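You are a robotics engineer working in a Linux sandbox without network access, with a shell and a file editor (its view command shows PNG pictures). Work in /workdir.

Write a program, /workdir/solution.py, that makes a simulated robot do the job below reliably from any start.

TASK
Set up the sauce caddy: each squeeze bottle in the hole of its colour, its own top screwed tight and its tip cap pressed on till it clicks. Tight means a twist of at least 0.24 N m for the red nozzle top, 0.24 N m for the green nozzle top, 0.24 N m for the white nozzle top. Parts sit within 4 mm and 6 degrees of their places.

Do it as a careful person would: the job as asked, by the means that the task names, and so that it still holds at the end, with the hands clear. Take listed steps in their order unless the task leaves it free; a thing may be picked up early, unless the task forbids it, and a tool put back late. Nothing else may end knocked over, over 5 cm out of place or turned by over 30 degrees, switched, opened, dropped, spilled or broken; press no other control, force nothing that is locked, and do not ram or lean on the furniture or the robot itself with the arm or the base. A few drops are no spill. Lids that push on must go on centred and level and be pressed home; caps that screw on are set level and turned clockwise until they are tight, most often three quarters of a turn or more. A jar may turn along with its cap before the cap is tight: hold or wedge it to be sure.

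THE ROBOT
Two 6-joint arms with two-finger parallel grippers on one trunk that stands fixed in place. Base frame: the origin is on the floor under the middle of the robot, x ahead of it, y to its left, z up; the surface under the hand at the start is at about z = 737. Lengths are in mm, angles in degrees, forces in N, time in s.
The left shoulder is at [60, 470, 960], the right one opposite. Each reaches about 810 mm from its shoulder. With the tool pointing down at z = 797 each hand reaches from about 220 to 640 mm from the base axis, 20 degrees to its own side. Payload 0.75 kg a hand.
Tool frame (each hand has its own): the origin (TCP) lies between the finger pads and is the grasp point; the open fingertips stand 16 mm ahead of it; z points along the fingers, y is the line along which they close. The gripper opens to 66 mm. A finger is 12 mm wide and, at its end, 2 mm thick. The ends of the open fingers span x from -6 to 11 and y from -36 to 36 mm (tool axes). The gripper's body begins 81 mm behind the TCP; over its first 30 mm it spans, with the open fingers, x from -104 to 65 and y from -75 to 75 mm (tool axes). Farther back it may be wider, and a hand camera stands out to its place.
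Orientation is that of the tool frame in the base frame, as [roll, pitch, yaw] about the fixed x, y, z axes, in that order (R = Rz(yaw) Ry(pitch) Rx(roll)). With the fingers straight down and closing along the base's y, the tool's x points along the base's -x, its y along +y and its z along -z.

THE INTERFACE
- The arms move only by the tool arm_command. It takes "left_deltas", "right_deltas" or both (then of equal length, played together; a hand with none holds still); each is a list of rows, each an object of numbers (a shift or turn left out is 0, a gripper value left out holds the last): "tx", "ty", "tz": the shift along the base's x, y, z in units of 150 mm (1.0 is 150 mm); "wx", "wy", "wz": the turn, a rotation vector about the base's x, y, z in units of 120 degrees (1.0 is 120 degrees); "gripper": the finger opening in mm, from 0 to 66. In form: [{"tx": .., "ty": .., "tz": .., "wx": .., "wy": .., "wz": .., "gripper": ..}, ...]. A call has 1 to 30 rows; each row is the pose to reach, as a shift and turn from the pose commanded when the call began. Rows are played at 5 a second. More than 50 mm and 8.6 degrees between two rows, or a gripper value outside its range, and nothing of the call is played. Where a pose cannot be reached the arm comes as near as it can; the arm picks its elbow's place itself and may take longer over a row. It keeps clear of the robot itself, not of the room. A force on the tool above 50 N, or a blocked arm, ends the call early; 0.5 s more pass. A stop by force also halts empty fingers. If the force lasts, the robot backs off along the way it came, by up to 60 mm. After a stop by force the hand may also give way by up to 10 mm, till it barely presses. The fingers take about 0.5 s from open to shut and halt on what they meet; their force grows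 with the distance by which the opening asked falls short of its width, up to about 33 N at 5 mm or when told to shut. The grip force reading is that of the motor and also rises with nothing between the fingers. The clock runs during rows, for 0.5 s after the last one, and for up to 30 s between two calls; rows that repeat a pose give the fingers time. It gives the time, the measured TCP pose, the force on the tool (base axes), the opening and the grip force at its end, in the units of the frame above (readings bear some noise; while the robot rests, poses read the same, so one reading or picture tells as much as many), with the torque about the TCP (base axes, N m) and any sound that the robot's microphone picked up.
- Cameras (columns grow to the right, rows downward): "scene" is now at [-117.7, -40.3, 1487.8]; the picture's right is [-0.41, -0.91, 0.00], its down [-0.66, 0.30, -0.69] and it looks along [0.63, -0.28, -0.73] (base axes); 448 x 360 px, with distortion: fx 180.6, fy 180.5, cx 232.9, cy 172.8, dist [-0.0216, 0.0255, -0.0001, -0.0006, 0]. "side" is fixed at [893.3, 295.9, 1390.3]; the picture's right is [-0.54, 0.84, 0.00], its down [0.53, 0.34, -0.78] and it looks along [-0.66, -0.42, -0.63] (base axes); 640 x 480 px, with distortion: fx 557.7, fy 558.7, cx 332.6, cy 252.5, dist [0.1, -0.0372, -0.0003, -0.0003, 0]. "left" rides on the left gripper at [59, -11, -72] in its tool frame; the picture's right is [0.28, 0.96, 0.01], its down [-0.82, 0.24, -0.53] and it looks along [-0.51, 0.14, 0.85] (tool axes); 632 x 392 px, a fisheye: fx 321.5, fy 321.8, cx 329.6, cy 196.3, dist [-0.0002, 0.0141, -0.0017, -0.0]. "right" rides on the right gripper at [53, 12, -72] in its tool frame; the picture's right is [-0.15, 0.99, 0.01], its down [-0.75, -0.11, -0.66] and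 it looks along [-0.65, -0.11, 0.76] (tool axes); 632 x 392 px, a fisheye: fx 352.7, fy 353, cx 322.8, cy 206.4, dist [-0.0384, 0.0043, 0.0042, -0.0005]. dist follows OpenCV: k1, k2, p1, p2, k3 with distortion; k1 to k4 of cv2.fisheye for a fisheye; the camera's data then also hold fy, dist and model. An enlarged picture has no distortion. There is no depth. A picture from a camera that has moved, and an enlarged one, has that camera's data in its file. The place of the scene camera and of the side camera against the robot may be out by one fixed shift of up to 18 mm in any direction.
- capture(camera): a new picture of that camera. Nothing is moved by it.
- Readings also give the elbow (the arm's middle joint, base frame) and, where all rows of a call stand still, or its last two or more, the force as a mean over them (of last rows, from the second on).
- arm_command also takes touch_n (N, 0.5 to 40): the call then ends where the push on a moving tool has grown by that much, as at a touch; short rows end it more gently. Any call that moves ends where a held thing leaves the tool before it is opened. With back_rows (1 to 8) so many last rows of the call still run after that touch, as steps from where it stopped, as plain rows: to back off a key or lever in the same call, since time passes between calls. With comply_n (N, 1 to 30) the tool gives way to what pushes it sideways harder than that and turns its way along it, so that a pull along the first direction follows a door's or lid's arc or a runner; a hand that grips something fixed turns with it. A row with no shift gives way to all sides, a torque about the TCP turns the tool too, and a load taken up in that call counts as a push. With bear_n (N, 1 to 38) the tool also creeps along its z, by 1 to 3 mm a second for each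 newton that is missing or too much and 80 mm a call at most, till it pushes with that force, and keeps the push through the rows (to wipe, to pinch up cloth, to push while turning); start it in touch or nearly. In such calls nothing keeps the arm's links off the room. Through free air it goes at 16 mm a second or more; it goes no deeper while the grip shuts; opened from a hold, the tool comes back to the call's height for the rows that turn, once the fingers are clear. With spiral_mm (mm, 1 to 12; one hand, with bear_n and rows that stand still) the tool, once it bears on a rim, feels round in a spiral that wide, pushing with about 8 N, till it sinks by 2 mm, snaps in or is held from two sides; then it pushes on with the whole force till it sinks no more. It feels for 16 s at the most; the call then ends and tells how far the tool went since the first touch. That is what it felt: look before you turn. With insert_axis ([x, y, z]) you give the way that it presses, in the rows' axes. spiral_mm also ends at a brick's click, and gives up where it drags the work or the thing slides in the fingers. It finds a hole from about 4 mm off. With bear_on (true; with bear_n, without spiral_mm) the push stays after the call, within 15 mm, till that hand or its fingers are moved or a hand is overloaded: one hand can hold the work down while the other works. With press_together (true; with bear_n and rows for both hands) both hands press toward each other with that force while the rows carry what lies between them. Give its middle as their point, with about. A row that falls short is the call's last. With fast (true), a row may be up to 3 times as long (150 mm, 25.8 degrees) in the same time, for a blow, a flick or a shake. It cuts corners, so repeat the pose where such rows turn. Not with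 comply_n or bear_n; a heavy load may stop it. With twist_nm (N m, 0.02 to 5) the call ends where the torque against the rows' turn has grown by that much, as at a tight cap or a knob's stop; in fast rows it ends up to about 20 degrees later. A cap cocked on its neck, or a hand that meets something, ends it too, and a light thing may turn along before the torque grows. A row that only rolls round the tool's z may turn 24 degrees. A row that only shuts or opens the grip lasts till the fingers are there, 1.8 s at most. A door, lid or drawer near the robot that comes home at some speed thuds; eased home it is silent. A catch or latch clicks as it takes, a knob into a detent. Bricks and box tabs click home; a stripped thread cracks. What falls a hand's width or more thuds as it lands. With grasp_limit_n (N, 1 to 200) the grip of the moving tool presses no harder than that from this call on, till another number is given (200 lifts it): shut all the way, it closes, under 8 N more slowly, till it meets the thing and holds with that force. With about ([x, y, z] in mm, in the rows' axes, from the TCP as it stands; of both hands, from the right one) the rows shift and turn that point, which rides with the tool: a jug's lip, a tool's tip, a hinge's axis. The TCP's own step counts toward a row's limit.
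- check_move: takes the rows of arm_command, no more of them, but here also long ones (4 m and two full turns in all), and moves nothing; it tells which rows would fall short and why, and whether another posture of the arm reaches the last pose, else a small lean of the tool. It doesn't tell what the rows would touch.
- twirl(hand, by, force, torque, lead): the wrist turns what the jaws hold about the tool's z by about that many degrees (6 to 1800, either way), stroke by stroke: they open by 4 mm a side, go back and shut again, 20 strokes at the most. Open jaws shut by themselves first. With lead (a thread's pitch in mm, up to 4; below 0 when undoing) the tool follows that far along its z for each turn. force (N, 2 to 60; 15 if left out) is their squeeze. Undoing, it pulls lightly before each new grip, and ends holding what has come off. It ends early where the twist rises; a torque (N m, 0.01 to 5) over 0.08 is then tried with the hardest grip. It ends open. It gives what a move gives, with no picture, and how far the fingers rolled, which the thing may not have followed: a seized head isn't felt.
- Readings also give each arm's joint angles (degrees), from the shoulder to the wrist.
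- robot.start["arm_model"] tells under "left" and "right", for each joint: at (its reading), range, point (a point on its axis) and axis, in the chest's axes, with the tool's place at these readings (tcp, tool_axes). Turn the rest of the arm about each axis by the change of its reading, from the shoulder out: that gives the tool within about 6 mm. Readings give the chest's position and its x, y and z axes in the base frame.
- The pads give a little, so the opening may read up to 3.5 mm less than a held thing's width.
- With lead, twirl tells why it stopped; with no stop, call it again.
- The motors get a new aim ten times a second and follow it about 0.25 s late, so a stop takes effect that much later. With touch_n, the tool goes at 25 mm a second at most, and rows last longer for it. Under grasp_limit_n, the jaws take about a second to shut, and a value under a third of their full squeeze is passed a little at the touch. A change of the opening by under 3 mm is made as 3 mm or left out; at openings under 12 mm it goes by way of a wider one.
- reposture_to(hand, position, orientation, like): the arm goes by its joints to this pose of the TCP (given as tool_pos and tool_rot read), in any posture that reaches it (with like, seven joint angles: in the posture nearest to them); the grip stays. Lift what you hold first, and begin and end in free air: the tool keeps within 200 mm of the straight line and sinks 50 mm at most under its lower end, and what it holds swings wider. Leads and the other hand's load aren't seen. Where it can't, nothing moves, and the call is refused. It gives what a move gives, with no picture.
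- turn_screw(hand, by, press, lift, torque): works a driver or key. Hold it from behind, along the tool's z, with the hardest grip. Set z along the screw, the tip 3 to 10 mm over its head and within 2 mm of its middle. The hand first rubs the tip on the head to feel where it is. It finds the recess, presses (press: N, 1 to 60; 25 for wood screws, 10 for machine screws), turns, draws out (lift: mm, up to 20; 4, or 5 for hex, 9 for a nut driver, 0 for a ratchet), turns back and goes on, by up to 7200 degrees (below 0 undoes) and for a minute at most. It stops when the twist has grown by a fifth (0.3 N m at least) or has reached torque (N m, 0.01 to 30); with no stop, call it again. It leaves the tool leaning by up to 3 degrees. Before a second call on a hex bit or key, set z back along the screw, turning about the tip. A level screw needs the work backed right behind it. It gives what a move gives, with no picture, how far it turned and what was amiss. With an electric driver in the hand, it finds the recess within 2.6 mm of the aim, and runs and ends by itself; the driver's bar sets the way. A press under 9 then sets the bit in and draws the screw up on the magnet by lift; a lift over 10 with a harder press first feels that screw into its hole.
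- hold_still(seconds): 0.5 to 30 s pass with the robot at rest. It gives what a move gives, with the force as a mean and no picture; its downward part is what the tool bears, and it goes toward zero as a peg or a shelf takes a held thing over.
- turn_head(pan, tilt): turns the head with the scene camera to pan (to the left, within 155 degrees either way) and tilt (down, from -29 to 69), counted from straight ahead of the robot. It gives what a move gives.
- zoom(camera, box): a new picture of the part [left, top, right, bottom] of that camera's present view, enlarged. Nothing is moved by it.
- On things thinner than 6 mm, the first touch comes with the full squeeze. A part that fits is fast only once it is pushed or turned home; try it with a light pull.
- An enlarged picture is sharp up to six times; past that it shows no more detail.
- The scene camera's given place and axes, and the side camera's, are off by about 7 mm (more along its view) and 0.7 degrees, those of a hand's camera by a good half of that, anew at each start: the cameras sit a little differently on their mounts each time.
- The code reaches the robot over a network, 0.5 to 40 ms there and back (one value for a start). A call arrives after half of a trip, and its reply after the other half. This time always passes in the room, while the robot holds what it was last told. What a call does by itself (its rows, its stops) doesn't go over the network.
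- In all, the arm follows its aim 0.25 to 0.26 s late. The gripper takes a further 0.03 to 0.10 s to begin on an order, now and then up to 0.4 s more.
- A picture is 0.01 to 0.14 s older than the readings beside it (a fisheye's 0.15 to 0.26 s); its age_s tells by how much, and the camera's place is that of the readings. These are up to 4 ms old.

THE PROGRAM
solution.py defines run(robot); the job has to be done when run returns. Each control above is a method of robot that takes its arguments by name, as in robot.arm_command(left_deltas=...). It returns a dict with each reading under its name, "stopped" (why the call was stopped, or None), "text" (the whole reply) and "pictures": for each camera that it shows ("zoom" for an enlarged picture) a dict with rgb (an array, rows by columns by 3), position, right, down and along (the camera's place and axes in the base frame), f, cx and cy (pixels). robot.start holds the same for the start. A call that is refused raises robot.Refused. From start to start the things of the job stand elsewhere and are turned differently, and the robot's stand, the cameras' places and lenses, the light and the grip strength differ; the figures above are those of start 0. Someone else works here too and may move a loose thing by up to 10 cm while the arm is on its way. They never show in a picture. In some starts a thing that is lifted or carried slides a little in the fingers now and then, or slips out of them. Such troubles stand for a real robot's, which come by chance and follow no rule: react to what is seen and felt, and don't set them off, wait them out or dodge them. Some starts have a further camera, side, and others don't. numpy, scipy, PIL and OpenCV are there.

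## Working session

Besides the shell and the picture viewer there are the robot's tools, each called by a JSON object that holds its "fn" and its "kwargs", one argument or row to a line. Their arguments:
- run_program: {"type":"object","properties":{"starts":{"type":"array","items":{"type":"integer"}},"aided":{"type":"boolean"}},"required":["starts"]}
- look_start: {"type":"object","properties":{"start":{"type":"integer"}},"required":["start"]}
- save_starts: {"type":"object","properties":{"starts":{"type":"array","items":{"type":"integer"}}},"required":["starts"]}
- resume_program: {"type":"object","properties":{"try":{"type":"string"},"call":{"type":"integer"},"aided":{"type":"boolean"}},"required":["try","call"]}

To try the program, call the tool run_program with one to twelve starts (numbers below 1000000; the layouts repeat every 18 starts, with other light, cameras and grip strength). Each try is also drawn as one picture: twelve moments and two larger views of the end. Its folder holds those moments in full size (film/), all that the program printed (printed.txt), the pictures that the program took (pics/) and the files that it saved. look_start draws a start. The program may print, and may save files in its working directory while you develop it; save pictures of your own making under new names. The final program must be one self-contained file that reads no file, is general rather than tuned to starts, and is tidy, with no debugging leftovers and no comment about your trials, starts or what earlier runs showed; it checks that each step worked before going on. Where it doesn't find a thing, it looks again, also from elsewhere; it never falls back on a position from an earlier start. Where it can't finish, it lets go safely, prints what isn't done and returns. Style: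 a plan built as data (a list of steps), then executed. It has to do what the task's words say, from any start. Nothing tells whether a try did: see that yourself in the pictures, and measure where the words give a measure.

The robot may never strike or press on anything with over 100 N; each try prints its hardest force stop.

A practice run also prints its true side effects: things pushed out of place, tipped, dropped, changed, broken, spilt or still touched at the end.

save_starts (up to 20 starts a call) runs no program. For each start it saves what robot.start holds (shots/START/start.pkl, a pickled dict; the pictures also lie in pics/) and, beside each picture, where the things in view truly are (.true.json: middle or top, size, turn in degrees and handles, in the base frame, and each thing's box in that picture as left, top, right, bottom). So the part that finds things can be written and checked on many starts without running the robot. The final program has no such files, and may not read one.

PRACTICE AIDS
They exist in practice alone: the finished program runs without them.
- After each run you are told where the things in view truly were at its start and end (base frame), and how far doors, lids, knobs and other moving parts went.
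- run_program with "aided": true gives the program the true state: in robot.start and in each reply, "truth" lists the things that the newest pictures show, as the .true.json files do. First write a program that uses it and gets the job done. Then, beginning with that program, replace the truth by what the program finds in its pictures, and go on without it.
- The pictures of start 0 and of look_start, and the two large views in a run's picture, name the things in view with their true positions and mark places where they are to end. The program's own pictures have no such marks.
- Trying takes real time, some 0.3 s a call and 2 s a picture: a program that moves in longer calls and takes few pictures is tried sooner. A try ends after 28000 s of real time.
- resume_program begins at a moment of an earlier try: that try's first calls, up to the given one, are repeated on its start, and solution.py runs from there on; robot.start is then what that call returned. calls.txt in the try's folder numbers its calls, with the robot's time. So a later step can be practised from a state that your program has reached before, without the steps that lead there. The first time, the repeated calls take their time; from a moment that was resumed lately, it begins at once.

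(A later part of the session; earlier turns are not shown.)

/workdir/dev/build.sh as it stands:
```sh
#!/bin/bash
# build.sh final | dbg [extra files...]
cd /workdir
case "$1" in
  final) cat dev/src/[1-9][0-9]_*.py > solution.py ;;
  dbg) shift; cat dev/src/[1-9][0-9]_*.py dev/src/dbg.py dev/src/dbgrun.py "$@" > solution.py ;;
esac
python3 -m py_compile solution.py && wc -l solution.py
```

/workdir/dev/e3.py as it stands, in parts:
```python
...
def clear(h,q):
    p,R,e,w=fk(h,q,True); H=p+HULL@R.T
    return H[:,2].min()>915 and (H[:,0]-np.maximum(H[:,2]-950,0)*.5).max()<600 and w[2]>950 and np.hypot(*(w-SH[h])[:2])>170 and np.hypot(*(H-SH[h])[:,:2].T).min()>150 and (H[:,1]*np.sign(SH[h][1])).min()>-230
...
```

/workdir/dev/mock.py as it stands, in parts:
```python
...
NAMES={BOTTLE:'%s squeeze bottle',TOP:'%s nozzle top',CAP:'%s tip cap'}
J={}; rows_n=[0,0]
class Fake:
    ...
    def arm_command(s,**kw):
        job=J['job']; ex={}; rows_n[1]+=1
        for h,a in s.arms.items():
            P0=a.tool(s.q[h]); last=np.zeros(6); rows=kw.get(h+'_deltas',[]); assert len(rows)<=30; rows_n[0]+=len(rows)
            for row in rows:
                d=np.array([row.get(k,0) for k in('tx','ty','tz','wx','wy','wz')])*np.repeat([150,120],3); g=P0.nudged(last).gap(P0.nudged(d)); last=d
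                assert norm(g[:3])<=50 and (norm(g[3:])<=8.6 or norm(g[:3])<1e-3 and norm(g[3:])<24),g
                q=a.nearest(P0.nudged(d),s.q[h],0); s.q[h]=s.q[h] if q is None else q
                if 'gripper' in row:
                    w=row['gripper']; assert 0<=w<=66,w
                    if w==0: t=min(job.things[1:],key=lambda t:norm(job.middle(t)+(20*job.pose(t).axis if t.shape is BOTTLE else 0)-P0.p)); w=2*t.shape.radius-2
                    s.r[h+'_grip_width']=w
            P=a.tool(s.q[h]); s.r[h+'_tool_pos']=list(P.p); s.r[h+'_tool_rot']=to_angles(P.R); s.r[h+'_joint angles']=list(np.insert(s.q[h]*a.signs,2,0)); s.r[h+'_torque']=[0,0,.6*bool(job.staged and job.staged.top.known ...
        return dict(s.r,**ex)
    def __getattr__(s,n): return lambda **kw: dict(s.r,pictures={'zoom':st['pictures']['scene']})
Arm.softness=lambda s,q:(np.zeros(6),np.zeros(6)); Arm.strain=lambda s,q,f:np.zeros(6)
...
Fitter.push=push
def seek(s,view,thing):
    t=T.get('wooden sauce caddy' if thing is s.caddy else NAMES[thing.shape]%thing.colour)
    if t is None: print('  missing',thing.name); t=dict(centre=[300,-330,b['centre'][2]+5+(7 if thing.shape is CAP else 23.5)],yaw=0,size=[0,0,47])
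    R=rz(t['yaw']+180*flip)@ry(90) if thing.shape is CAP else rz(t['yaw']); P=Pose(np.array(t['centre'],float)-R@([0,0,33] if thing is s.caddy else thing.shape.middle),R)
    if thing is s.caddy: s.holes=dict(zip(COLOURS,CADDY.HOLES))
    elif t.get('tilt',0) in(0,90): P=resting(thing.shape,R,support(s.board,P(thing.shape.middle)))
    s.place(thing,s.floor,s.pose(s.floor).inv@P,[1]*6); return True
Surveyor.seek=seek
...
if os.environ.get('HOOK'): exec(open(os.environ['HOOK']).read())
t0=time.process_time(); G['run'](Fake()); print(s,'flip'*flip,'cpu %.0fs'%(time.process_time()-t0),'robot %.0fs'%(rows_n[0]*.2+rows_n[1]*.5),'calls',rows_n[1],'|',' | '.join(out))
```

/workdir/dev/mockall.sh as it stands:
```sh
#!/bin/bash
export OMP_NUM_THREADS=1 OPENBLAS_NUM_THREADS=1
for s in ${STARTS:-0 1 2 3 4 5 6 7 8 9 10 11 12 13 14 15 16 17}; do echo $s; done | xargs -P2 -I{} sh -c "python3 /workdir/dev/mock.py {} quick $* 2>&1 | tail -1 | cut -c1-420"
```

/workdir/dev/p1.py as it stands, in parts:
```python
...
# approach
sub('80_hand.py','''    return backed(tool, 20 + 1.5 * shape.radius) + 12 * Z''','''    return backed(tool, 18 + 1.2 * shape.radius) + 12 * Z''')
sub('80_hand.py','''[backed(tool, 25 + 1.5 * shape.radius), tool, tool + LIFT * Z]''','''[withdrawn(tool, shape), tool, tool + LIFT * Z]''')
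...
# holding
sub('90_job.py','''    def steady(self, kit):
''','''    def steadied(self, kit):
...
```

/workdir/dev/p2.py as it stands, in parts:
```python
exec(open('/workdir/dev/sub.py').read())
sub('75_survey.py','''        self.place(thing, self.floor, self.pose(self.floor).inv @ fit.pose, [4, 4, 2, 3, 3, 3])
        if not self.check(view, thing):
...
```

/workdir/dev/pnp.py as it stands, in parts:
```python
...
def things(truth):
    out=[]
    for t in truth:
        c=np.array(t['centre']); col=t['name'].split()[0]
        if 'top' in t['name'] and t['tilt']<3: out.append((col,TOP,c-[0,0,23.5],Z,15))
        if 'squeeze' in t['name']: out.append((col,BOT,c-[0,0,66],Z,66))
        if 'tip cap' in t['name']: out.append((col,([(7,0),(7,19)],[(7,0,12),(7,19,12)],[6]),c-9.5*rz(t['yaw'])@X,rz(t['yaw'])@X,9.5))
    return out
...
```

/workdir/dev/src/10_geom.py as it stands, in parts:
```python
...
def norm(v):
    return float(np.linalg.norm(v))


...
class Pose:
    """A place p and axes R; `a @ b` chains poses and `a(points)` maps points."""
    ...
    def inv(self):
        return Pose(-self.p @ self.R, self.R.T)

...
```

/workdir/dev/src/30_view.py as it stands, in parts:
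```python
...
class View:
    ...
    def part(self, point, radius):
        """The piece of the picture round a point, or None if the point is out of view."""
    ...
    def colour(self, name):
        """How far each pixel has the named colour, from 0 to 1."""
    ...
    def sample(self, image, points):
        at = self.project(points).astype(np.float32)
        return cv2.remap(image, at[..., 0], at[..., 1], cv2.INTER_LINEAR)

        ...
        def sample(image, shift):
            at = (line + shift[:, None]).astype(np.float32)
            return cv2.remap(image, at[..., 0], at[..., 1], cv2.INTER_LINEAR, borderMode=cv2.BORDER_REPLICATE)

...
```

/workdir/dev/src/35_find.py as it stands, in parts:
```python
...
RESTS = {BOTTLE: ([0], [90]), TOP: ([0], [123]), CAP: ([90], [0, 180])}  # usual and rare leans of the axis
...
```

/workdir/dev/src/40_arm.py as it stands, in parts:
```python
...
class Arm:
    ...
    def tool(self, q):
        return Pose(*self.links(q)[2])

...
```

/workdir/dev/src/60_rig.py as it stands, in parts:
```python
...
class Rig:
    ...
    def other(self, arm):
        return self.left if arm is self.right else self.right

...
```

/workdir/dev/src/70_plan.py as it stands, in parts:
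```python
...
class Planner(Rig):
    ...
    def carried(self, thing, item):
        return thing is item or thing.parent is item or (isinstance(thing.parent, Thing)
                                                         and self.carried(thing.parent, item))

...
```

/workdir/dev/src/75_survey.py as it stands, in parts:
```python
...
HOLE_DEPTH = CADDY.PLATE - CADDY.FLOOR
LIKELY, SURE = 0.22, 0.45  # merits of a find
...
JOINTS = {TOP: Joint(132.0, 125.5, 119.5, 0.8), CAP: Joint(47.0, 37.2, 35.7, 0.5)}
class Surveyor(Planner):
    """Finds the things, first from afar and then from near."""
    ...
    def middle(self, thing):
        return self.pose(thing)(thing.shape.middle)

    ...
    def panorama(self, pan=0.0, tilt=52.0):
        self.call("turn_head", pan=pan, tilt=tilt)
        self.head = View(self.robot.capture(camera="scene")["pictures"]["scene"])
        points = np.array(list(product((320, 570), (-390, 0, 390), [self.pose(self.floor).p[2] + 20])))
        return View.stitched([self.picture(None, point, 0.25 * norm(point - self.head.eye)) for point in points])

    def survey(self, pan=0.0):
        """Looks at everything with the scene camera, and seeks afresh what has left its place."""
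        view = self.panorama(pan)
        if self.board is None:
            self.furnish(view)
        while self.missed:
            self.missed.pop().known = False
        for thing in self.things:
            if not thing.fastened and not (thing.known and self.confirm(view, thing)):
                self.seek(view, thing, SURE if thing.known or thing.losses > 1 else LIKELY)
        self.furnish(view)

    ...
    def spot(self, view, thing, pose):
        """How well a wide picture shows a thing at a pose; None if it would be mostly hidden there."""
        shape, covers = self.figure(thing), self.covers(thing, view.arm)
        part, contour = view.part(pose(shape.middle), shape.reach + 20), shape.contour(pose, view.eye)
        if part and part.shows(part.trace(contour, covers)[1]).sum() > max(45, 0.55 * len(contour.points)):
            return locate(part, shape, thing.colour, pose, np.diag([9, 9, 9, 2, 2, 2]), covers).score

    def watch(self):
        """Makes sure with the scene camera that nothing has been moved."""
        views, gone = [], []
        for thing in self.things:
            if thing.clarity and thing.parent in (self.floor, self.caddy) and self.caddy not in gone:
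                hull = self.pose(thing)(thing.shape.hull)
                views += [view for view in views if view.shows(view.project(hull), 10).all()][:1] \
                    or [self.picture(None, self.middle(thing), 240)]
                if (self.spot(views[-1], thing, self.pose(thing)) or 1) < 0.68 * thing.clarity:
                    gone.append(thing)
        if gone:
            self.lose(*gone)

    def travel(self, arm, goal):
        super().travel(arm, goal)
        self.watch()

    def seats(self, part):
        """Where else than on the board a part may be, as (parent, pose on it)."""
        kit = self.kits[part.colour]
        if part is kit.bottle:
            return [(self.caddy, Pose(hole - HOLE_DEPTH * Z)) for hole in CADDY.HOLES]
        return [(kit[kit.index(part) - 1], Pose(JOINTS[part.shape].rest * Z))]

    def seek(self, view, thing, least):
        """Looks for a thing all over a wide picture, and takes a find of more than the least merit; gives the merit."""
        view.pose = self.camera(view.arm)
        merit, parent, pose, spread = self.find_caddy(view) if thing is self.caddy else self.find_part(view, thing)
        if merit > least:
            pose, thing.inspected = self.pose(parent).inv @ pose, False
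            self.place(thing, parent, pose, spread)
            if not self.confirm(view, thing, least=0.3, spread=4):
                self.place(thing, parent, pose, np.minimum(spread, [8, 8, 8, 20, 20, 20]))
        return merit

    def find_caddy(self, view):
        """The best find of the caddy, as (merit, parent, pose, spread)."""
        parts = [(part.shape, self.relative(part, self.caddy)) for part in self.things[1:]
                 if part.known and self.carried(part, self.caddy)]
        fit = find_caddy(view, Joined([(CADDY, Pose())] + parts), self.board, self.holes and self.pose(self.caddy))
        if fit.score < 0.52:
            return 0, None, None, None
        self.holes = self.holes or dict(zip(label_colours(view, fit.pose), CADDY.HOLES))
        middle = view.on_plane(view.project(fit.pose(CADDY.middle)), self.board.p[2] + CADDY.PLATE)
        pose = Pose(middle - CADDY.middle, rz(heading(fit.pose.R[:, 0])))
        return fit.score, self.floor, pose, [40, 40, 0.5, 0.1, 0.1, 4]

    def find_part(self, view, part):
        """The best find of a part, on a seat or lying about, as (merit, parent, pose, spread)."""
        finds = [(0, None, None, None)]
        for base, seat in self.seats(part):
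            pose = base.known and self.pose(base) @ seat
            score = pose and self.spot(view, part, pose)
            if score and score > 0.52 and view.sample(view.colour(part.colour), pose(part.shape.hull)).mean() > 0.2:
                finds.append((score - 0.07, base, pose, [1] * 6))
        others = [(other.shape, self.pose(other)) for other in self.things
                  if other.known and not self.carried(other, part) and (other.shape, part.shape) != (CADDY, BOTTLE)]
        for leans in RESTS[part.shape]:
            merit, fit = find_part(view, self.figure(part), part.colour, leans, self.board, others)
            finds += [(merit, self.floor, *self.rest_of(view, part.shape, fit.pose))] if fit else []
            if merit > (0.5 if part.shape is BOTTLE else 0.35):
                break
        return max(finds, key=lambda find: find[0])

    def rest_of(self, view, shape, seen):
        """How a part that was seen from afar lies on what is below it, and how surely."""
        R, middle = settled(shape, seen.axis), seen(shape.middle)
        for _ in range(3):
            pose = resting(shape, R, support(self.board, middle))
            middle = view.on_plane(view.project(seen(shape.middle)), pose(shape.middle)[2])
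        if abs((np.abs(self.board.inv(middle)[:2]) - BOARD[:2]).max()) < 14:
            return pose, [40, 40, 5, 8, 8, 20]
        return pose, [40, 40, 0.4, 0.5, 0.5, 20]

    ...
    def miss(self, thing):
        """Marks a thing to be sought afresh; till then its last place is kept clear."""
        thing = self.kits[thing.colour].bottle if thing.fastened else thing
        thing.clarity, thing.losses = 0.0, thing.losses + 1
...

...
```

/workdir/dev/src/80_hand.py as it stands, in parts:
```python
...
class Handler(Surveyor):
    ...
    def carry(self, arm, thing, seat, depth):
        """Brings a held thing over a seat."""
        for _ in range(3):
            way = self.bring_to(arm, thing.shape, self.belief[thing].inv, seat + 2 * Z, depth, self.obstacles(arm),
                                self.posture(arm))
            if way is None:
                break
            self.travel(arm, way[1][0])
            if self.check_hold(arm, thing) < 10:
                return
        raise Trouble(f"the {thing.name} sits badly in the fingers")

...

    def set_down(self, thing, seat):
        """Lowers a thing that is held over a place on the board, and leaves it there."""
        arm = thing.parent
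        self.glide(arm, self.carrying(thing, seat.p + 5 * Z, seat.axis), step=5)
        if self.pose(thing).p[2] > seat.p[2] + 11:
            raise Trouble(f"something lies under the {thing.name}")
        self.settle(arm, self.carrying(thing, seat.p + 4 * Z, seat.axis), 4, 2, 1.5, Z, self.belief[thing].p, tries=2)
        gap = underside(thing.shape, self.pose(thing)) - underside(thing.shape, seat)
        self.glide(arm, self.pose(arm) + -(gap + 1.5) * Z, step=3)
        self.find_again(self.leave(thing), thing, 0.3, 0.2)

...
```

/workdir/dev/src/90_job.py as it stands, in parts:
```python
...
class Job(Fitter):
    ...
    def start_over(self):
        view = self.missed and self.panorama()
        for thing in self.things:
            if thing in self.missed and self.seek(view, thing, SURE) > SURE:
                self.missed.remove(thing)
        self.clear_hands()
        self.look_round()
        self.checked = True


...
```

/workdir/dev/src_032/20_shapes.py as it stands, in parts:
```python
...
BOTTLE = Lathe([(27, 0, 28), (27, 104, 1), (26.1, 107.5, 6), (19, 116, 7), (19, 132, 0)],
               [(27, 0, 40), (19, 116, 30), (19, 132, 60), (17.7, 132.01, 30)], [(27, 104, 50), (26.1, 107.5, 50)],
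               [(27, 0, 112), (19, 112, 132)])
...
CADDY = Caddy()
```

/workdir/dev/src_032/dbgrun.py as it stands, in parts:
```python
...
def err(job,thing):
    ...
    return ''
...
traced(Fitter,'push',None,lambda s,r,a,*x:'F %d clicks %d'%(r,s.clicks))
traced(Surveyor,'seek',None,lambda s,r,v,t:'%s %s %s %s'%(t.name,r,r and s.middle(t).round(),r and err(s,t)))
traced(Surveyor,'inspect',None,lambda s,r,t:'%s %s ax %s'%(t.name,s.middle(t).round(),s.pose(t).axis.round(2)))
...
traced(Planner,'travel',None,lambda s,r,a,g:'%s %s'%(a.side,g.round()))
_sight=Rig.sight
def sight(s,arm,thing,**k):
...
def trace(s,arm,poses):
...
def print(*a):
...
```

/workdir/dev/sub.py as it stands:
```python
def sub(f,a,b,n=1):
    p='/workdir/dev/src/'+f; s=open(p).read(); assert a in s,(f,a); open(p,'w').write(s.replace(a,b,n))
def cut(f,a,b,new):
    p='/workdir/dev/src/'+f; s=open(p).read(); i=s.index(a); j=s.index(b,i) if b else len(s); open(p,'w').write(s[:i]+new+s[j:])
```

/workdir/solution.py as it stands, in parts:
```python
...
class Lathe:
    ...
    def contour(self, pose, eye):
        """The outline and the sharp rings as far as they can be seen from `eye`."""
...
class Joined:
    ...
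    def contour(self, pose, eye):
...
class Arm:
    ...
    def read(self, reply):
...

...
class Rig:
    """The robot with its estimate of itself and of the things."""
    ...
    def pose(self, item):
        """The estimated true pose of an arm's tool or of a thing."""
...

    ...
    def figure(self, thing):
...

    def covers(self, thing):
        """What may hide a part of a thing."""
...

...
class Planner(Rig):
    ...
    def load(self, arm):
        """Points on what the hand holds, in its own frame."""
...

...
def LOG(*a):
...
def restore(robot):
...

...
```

```bash
cd /workdir && cat > /tmp/e.py <<'E'
exec(open('/workdir/dev/sub.py').read())
sub('90_job.py','''        view = self.missed and self.panorama()
        for thing in self.things:
            if thing in self.missed and self.seek(view, thing, SURE) > SURE:
                self.missed.remove(thing)
''','''        for thing in self.things:
            if thing in self.missed and thing.parent is self.floor:
                self.seek(self.panorama(), thing, SURE)
''')
sub('75_survey.py','self.find_caddy(view) if thing is self.caddy else self.find_part(view, thing)','self.best_caddy(view) if thing is self.caddy else self.best_part(view, thing)')
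sub('75_survey.py','def find_caddy(self','def best_caddy(self'); sub('75_survey.py','def find_part(self','def best_part(self')
sub('80_hand.py','def set_down(self, thing, seat):','def set_down(self, thing, seat, wary=True):')
sub('80_hand.py','if self.pose(thing).p[2] > seat.p[2] + 11:','if wary and self.pose(thing).p[2] > seat.p[2] + 11:')
sub('80_hand.py','''                self.travel(arm, way[1][0])
                return self.set_down(thing, seat)''','''                self.travel(arm, way[1][0])
                return self.set_down(thing, seat, wary=False)''')
sub('dbgrun.py',"lambda s,r,v,t:'%s %s %s %s'%(t.name,r,r and s.middle(t).round(),r and err(s,t)))","lambda s,r,v,t,l:'%s %.2f %s'%(t.name,r,r>l and (t.parent.name,s.middle(t).round(),err(s,t))))")
sub('dbgrun.py',"_sight=Rig.sight","""_spot,_watch,SP=Surveyor.spot,Surveyor.watch,[]
def spot(s,view,thing,pose):
    r=_spot(s,view,thing,pose); SP.append('%s:%s'%(thing.name[0]+thing.name.split()[-1][0],'-' if r is None else '%d/%d'%(100*r,100*thing.clarity)))
    if r is not None and r<0.75*thing.clarity:
        im=np.ascontiguousarray(view.rgb[...,::-1]); im=cv2.resize(im,None,fx=2,fy=2)
        for u in view.trace(s.figure(thing).contour(pose,view.eye),s.covers(thing,view.arm))[1]: cv2.circle(im,(int(u[0]*16+4),int(u[1]*16+4)),6,(255,0,255),-1,cv2.LINE_AA,3)
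        cv2.imwrite('w%04d_%s.jpg'%(s.robot.n,SP[-1][:2]),im)
    return r
def watch(s):
    SP.clear(); n=s.robot.n; t0=time.process_time()
    try: _watch(s)
    finally: LOG('    watch',s.robot.n-n,'%.1fs'%(time.process_time()-t0),*SP)
Surveyor.spot,Surveyor.watch=spot,watch
_sight=Rig.sight""")
E
python3 /tmp/e.py; sed -i 's/grep -v "settle\\|travel/grep -v "  watch \\|settle\\|travel/' dev/lg.sh; dev/build.sh dbg
cat > dev/off.py <<'E'
"""exec'd: off(RUN,START,n) -> job from the checkpoint before call n with a robot that replays from the first turn_head at/after n"""
import sys,os,glob,pickle,re
os.makedirs('/tmp/off',exist_ok=True); os.chdir('/tmp/off'); [os.remove(f) for f in glob.glob('*')]
__name__='solution'; exec(compile(open('/workdir/solution.py').read(),'solution.py','exec')); print=_print
def rawlog(d):
    out=[]
    with open(d+'/log.pkl','rb') as f:
        while True:
            try: out.append(pickle.load(f))
            except EOFError: return out
def off(run,start,n):
    global CK
    d=glob.glob(f'/workdir/runs/{run:03d}_start{start}')[0]; L=rawlog(d); i=[k for k in range(len(L)) if L[k][0]=='turn_head' and k>=n][0] if n>=0 else [k for k in range(len(L)) if L[k][0]=='turn_head'][-1]
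    c=max(k for k in (int(re.findall(r'ck_(\d+)',f)[0]) for f in glob.glob(d+'/ck_*')) if k<=i); exec(open(d+f'/ck_{c}.txt').read(),globals())
    def dec(r): return dict(r,pictures={k:dict(p,rgb=cv2.imdecode(p['rgb'],1)[...,::-1].copy()) for k,p in r.get('pictures',{}).items()})
    class R:
        Refused=KeyError; start=dec(L[0][2]); k=i-1
        def __getattr__(s,name):
            def f(**kw):
                s.k=i if name=='turn_head' else s.k+1; assert L[s.k][0]==name; return dec(L[s.k][2])
            return f
    job,=restore(R()); JOB[:]=[job]
    for t in job.things: t.__dict__.setdefault('clarity',0); t.__dict__.setdefault('losses',0)
    return job,i,c
def tail():
    s=open('log.txt').read(); os.remove('log.txt'); return s
E
cat > /tmp/a.py <<'E'
exec(open('/workdir/dev/off.py').read())
for S,n in (1,955),(6,925):
    job,i,c=off(32,S,n); print(S,i,c)
    for t in job.things[:4]: job.miss(t)
    t0=time.process_time(); job.survey(); print(time.process_time()-t0,SP); SP.clear(); print(tail())
E
python3 /tmp/a.py 2>&1 | cut -c1-200
```

```text
2436 solution.py
1 956 902
23.103976728 ['rb:81/0', 'rb:-', 'rb:69/0', 'gb:81/0', 'gb:82/0', 'gb:69/0', 'wb:81/0', 'wb:-', 'wb:69/0']
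    v204 #910 scene caddy ok 0.68 n296 s0.6 moved [-2.1  0.1  2.1  0.2 -0.   0. ] d948 0.2s
  #910 t1524 seek -> caddy 0.75 ('face of the board', array([534.,  33., 801.]), 'err [ 2.6 -3.1  2.7] tilt 0/0.0')
    v205 #910 scene red bottle ok 0.81 n300 s0.6 moved [-2.9 -0.4  3.3  0.2 -0.1  0. ] d973 0.4s
  #910 t1524 seek -> red bottle 0.75 ('face of the board', array([578., 110., 816.]), 'err [10.8 -1.4 -4.7] tilt 0/0.1')
    v206 #910 scene green bottle ok 0.83 n304 s1.5 moved [-0.4 -1.8  2.3 -0.1  0.2 -0. ] d941 0.3s
  #910 t1524 seek -> green bottle 0.76 ('caddy', array([544.,  28., 822.]), 'err [ 2.1 -3.6  1.3] tilt 0/0.4')
    v207 #910 scene white bottle ok 0.68 n300 s0.6 moved [-4.6  0.1  4.5  0.   0.   2.8] d928 0.4s
  #910 t1524 seek -> white bottle 0.65 ('face of the board', array([525., -48., 816.]), 'err [10.  -4.  -4.9] tilt 0/0.0')

6 939 852
20.808305217999997 ['rb:78/0', 'rb:-', 'rb:23/0', 'gb:78/0', 'gb:75/0', 'gb:23/0', 'wb:78/0', 'wb:-', 'wb:24/0']
    v181 #860 scene caddy ok 0.47 n296 s0.6 moved [-1.1 -0.   1.6  0.5 -0.1  0.5] d907 0.2s
  #860 t1480 seek -> caddy 0.63 ('face of the board', array([480.,  63., 805.]), 'err [ 33.8 -78.4   2.6] tilt 0/0.0')
    v182 #860 scene red bottle ok 0.78 n296 s0.7 moved [-2.2 -0.4  3.5  0.1  0.5  2.9] d895 0.3s
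  #860 t1480 seek -> red bottle 0.73 ('face of the board', array([470., 144., 820.]), 'err [13.3 -0.1 -5.3] tilt 0/0.1')
    v183 #860 scene green bottle ok 0.76 n300 s1.3 moved [ 0.8 -1.   1.1 -0.1  0.6 -0. ] d899 0.4s
  #860 t1480 seek -> green bottle 0.69 ('caddy', array([490.,  65., 826.]), 'err [ 5.3 -1.9  1.1] tilt 0/0.6')
    v184 #860 scene white bottle ok 0.69 n342 s0.3 moved [-0.7  0.1  0.8  0.  -0.2  3.2] d819 0.3s
  #860 t1480 seek -> white bottle 0.69 ('face of the board', array([355., -71., 819.]), 'err [ 4.7 -1.7  2.4] tilt 0/0.1')
```

```bash
cd /workdir && grep -c turn_head runs/032_start*/calls.txt | tr '\n' ' '; cat > /tmp/a.py <<'E'
exec(open('/workdir/dev/off.py').read())
for S,n in (1,100),(1,955),(3,500),(3,-1),(9,230),(9,-1),(12,590),(8,320),(14,-1),(17,70),(17,-1),(4,-1),(8,-1):
    job,i,c=off(32,S,n); v=job.panorama(); out=[]
    for t in job.things[1:]:
        for base,seat in job.seats(t):
            P=job.pose(base)@seat; sc=job.spot(v,t,P)
            if sc is not None:
                out.append('%s%s %d/%d'%('*' if t.parent is base and norm(P.p-job.pose(t).p)<12 else '',t.name[0]+t.name.split()[-1][0],100*sc,100*v.sample(v.colour(t.colour),P(t.shape.hull)).mean()))
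    print(S,i,' '.join(o for o in out if o[0]=='*' or int(o.split()[1].split('/')[0])>35))
E
python3 /tmp/a.py 2>&1 | cut -c1-250
```

```text
runs/032_start1/calls.txt:7 runs/032_start12/calls.txt:4 runs/032_start14/calls.txt:3 runs/032_start16/calls.txt:7 runs/032_start17/calls.txt:4 runs/032_start3/calls.txt:4 runs/032_start4/calls.txt:3 runs/032_start6/calls.txt:12 runs/032_start8/calls.txt:4 runs/032_start9/calls.txt:4 1 139 rt 36/20 rc 39/52 wc 54/99
1 956 *rb 81/73 rb 69/1 *gb 82/71 gb 69/0 wb 69/71 *rt 81/81 *gt 83/68 *wt 21/0 *rc 74/85 *gc 81/73
3 561 *gb 76/72 *rt 17/0 *gt 76/72 *gc 67/82 wc 42/61
3 976 *rb 83/84 *gb 76/71 *wb 69/79 *rt 84/79 *gt 76/72 *wt 70/96 *rc 80/75 *gc 68/81 *wc 68/91
9 262 rc 46/64 wc 38/91
9 980 *rb 73/81 *gb 72/68 *wb 67/79 *rt 76/76 *gt 75/75 *wt 65/99 *rc 74/72 *gc 70/75 *wc 65/99
12 599 *gb 78/72 *rt 19/0 *gt 78/66 *rc 8/0 *gc 79/65 wc 41/61
8 332 *gb 80/73 *gt 81/77 rc 44/41 *gc 78/79 wc 39/83
14 931 *rb 77/73 *gb 75/70 *wb 63/71 *rt 80/76 *gt 79/82 *wt 61/98 *rc 79/70 *gc 73/80 *wc 49/98
17 81 rc 46/54 gc 47/25 wc 38/69
17 885 *rb 79/84 *gb 77/72 *wb 61/82 *rt 79/75 *gt 77/64 *wt 61/98 *rc 77/74 *gc 75/63 *wc 61/84
4 873 *rb 82/78 *gb 80/71 *wb 64/81 *rt 81/72 *gt 79/78 *wt 64/90 *rc 78/65 *gc 75/75 *wc 54/95
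8 909 *rb 82/86 *gb 79/74 *wb 69/76 *rt 82/82 *gt 80/77 *wt 67/96 *rc 77/86 *gc 75/66 *wc 65/95
```

```bash
cd /workdir && cat > /tmp/e.py <<'E'
exec(open('/workdir/dev/sub.py').read())
cut('75_survey.py','    def seats(','    def seek(','''    def seats(self, part):
        """Where else than on the board a part may be, as (parent, pose on it)."""
        bottle, top, _ = self.kits[part.colour]
        if part is bottle:
            return [(self.caddy, Pose(hole - HOLE_DEPTH * Z)) for hole in CADDY.HOLES if self.caddy.known]
        possible = bottle.known and (part is top or top.fastened)
        return [(bottle if part is top else top, Pose(JOINTS[part.shape].rest * Z))] * possible

''')
cut('75_survey.py','        for base, seat in self.seats(part):','    def rest_of(','''        for base, seat in self.seats(part):
            pose = self.pose(base) @ seat
            if view.sample(view.colour(part.colour), pose(part.shape.hull)).mean() > 0.2:
                finds.append((3 * ((self.spot(view, part, pose) or 0) - 0.42), base, pose, [1] * 6))
        others = [(other.shape, self.pose(other)) for other in self.things
                  if other.known and not self.carried(other, part) and (other.shape, part.shape) != (CADDY, BOTTLE)]
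        for leans in RESTS[part.shape]:
            if max(find[0] for find in finds) < (0.5 if part.shape is BOTTLE else 0.37):
                merit, fit = find_part(view, self.figure(part), part.colour, leans, self.board, others)
                finds += [(merit, self.floor, *self.rest_of(view, part.shape, fit.pose))] if fit else []
        return max(finds, key=lambda find: find[0])

''')
sub('75_survey.py','< 0.68 * thing.clarity','< 0.7 * thing.clarity')
E
python3 /tmp/e.py; python3 - <<'E'
p='/workdir/dev/mock.py'; s=open(p).read()
s=s.replace("def seek(s,view,thing):","def seek(s,view,thing,least):").replace("s.pose(s.floor).inv@P,[1]*6); return True","s.pose(s.floor).inv@P,[1]*6); return 1")
s=s.replace("""            P=a.tool(s.q[h]); s.r""","""            if kw.get('hand')==h: s.q[h]=np.delete(kw['like'],2)*a.signs; rows_n[2]+=1
            P=a.tool(s.q[h]); s.r""").replace("    def __getattr__(s,n): return lambda **kw: dict(s.r,pic","    reposture_to=arm_command\n    def __getattr__(s,n): return lambda **kw: dict(s.r,pic").replace("rows_n=[0,0]","rows_n=[0,0,0]").replace("'calls',rows_n[1],","'calls',rows_n[1:],")
open(p,'w').write(s)
E
dev/build.sh dbg; time dev/mockall.sh
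```

```text
2435 solution.py
0  cpu 72s robot 914s calls [527, 12] | shift red cap | shift red top | all three bottles stand in the caddy, closed and capped
1  cpu 75s robot 941s calls [529, 10] | shift green top | shift white bottle | all three bottles stand in the caddy, closed and capped
3  cpu 56s robot 919s calls [518, 8] | shift red bottle | shift green top | all three bottles stand in the caddy, closed and capped
2  cpu 152s robot 938s calls [537, 8] | shift red top | shift green top | shift red bottle | shift green cap | all three bottles stand in the caddy, closed and capped
5  cpu 84s robot 967s calls [538, 8] | shift green cap | shift white bottle | shift red cap | shift white top | all three bottles stand in the caddy, closed and capped
4  cpu 188s robot 983s calls [549, 8] | shift red top | shift white cap | shift white bottle | shift green cap | all three bottles stand in the caddy, closed and capped
6  cpu 74s robot 906s calls [518, 10] | shift red bottle | shift red cap | all three bottles stand in the caddy, closed and capped
7  cpu 109s robot 885s calls [507, 10] | shift white top | all three bottles stand in the caddy, closed and capped
9  cpu 111s robot 950s calls [527, 10] | shift red cap | shift white top | all three bottles stand in the caddy, closed and capped
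8  cpu 159s robot 917s calls [519, 6] | shift red cap | shift red top | shift white top | all three bottles stand in the caddy, closed and capped
Still running in the background as job /tmp/bash_jobs.1000/379d9f313a88 (pid 4025).
```

```bash
cd /workdir && sleep 330; cat /tmp/bash_jobs.1000/379d9f313a88/stdout | tail -9; cat > /tmp/a.py <<'E'
exec(open('/workdir/dev/off.py').read())
job,i,c=off(32,14,-1); job.survey(); v=job.panorama()
Rig.picture=lambda s,*a: v
job.watch(); print(tail())
E
python3 /tmp/a.py | tail -8
```

```text
7  cpu 109s robot 885s calls [507, 10] | shift white top | all three bottles stand in the caddy, closed and capped
9  cpu 111s robot 950s calls [527, 10] | shift red cap | shift white top | all three bottles stand in the caddy, closed and capped
8  cpu 159s robot 917s calls [519, 6] | shift red cap | shift red top | shift white top | all three bottles stand in the caddy, closed and capped
10  cpu 65s robot 854s calls [504, 10] | shift white top | all three bottles stand in the caddy, closed and capped
11  cpu 91s robot 887s calls [510, 10] | shift white top | all three bottles stand in the caddy, closed and capped
13  cpu 59s robot 900s calls [521, 10] | shift white top | all three bottles stand in the caddy, closed and capped
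12  cpu 147s robot 924s calls [528, 10] | shift green top | shift red top | shift red cap | all three bottles stand in the caddy, closed and capped
14  cpu 131s robot 932s calls [531, 8] | shift white cap | shift white top | shift red top | all three bottles stand in the caddy, closed and capped
15  cpu 75s robot 907s calls [507, 10] | shift green top | all three bottles stand in the caddy, closed and capped
    v206 #935 scene caddy ok 0.80 n159 s0.7 moved [-0.9  0.7  0.7  0.   0.3  0.2] d945 0.3s
    v207 #935 scene red bottle ok 0.78 n318 s1.0 moved [ 1.2  0.3 -0.4 -0.4  0.1  0.3] d947 0.6s
    v208 #935 scene green bottle ok 0.75 n311 s1.6 moved [ 0.4 -0.9 -0.3  0.9  0.1 -1.6] d924 0.6s
    v209 #935 scene white bottle ok 0.62 n311 s1.5 moved [ 1.1 -1.2 -0.3  0.5 -0.4 -0.9] d907 0.6s
    watch 0 1.1s cc:- rb:77/77 gb:75/75 wb:63/61
```

```bash
cd /workdir && python3 - <<'E'
exec(open('/workdir/dev/sub.py').read())
sub('75_survey.py','> max(45, 0.55 * len(contour.points))','> np.clip(0.6 * len(contour.points), 45, 130)')
E
dev/build.sh dbg; tail -6 /tmp/bash_jobs.1000/379d9f313a88/stdout | cut -c1-200
```

```text
2435 solution.py
10  cpu 65s robot 854s calls [504, 10] | shift white top | all three bottles stand in the caddy, closed and capped
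11  cpu 91s robot 887s calls [510, 10] | shift white top | all three bottles stand in the caddy, closed and capped
13  cpu 59s robot 900s calls [521, 10] | shift white top | all three bottles stand in the caddy, closed and capped
12  cpu 147s robot 924s calls [528, 10] | shift green top | shift red top | shift red cap | all three bottles stand in the caddy, closed and capped
14  cpu 131s robot 932s calls [531, 8] | shift white cap | shift white top | shift red top | all three bottles stand in the caddy, closed and capped
15  cpu 75s robot 907s calls [507, 10] | shift green top | all three bottles stand in the caddy, closed and capped
```

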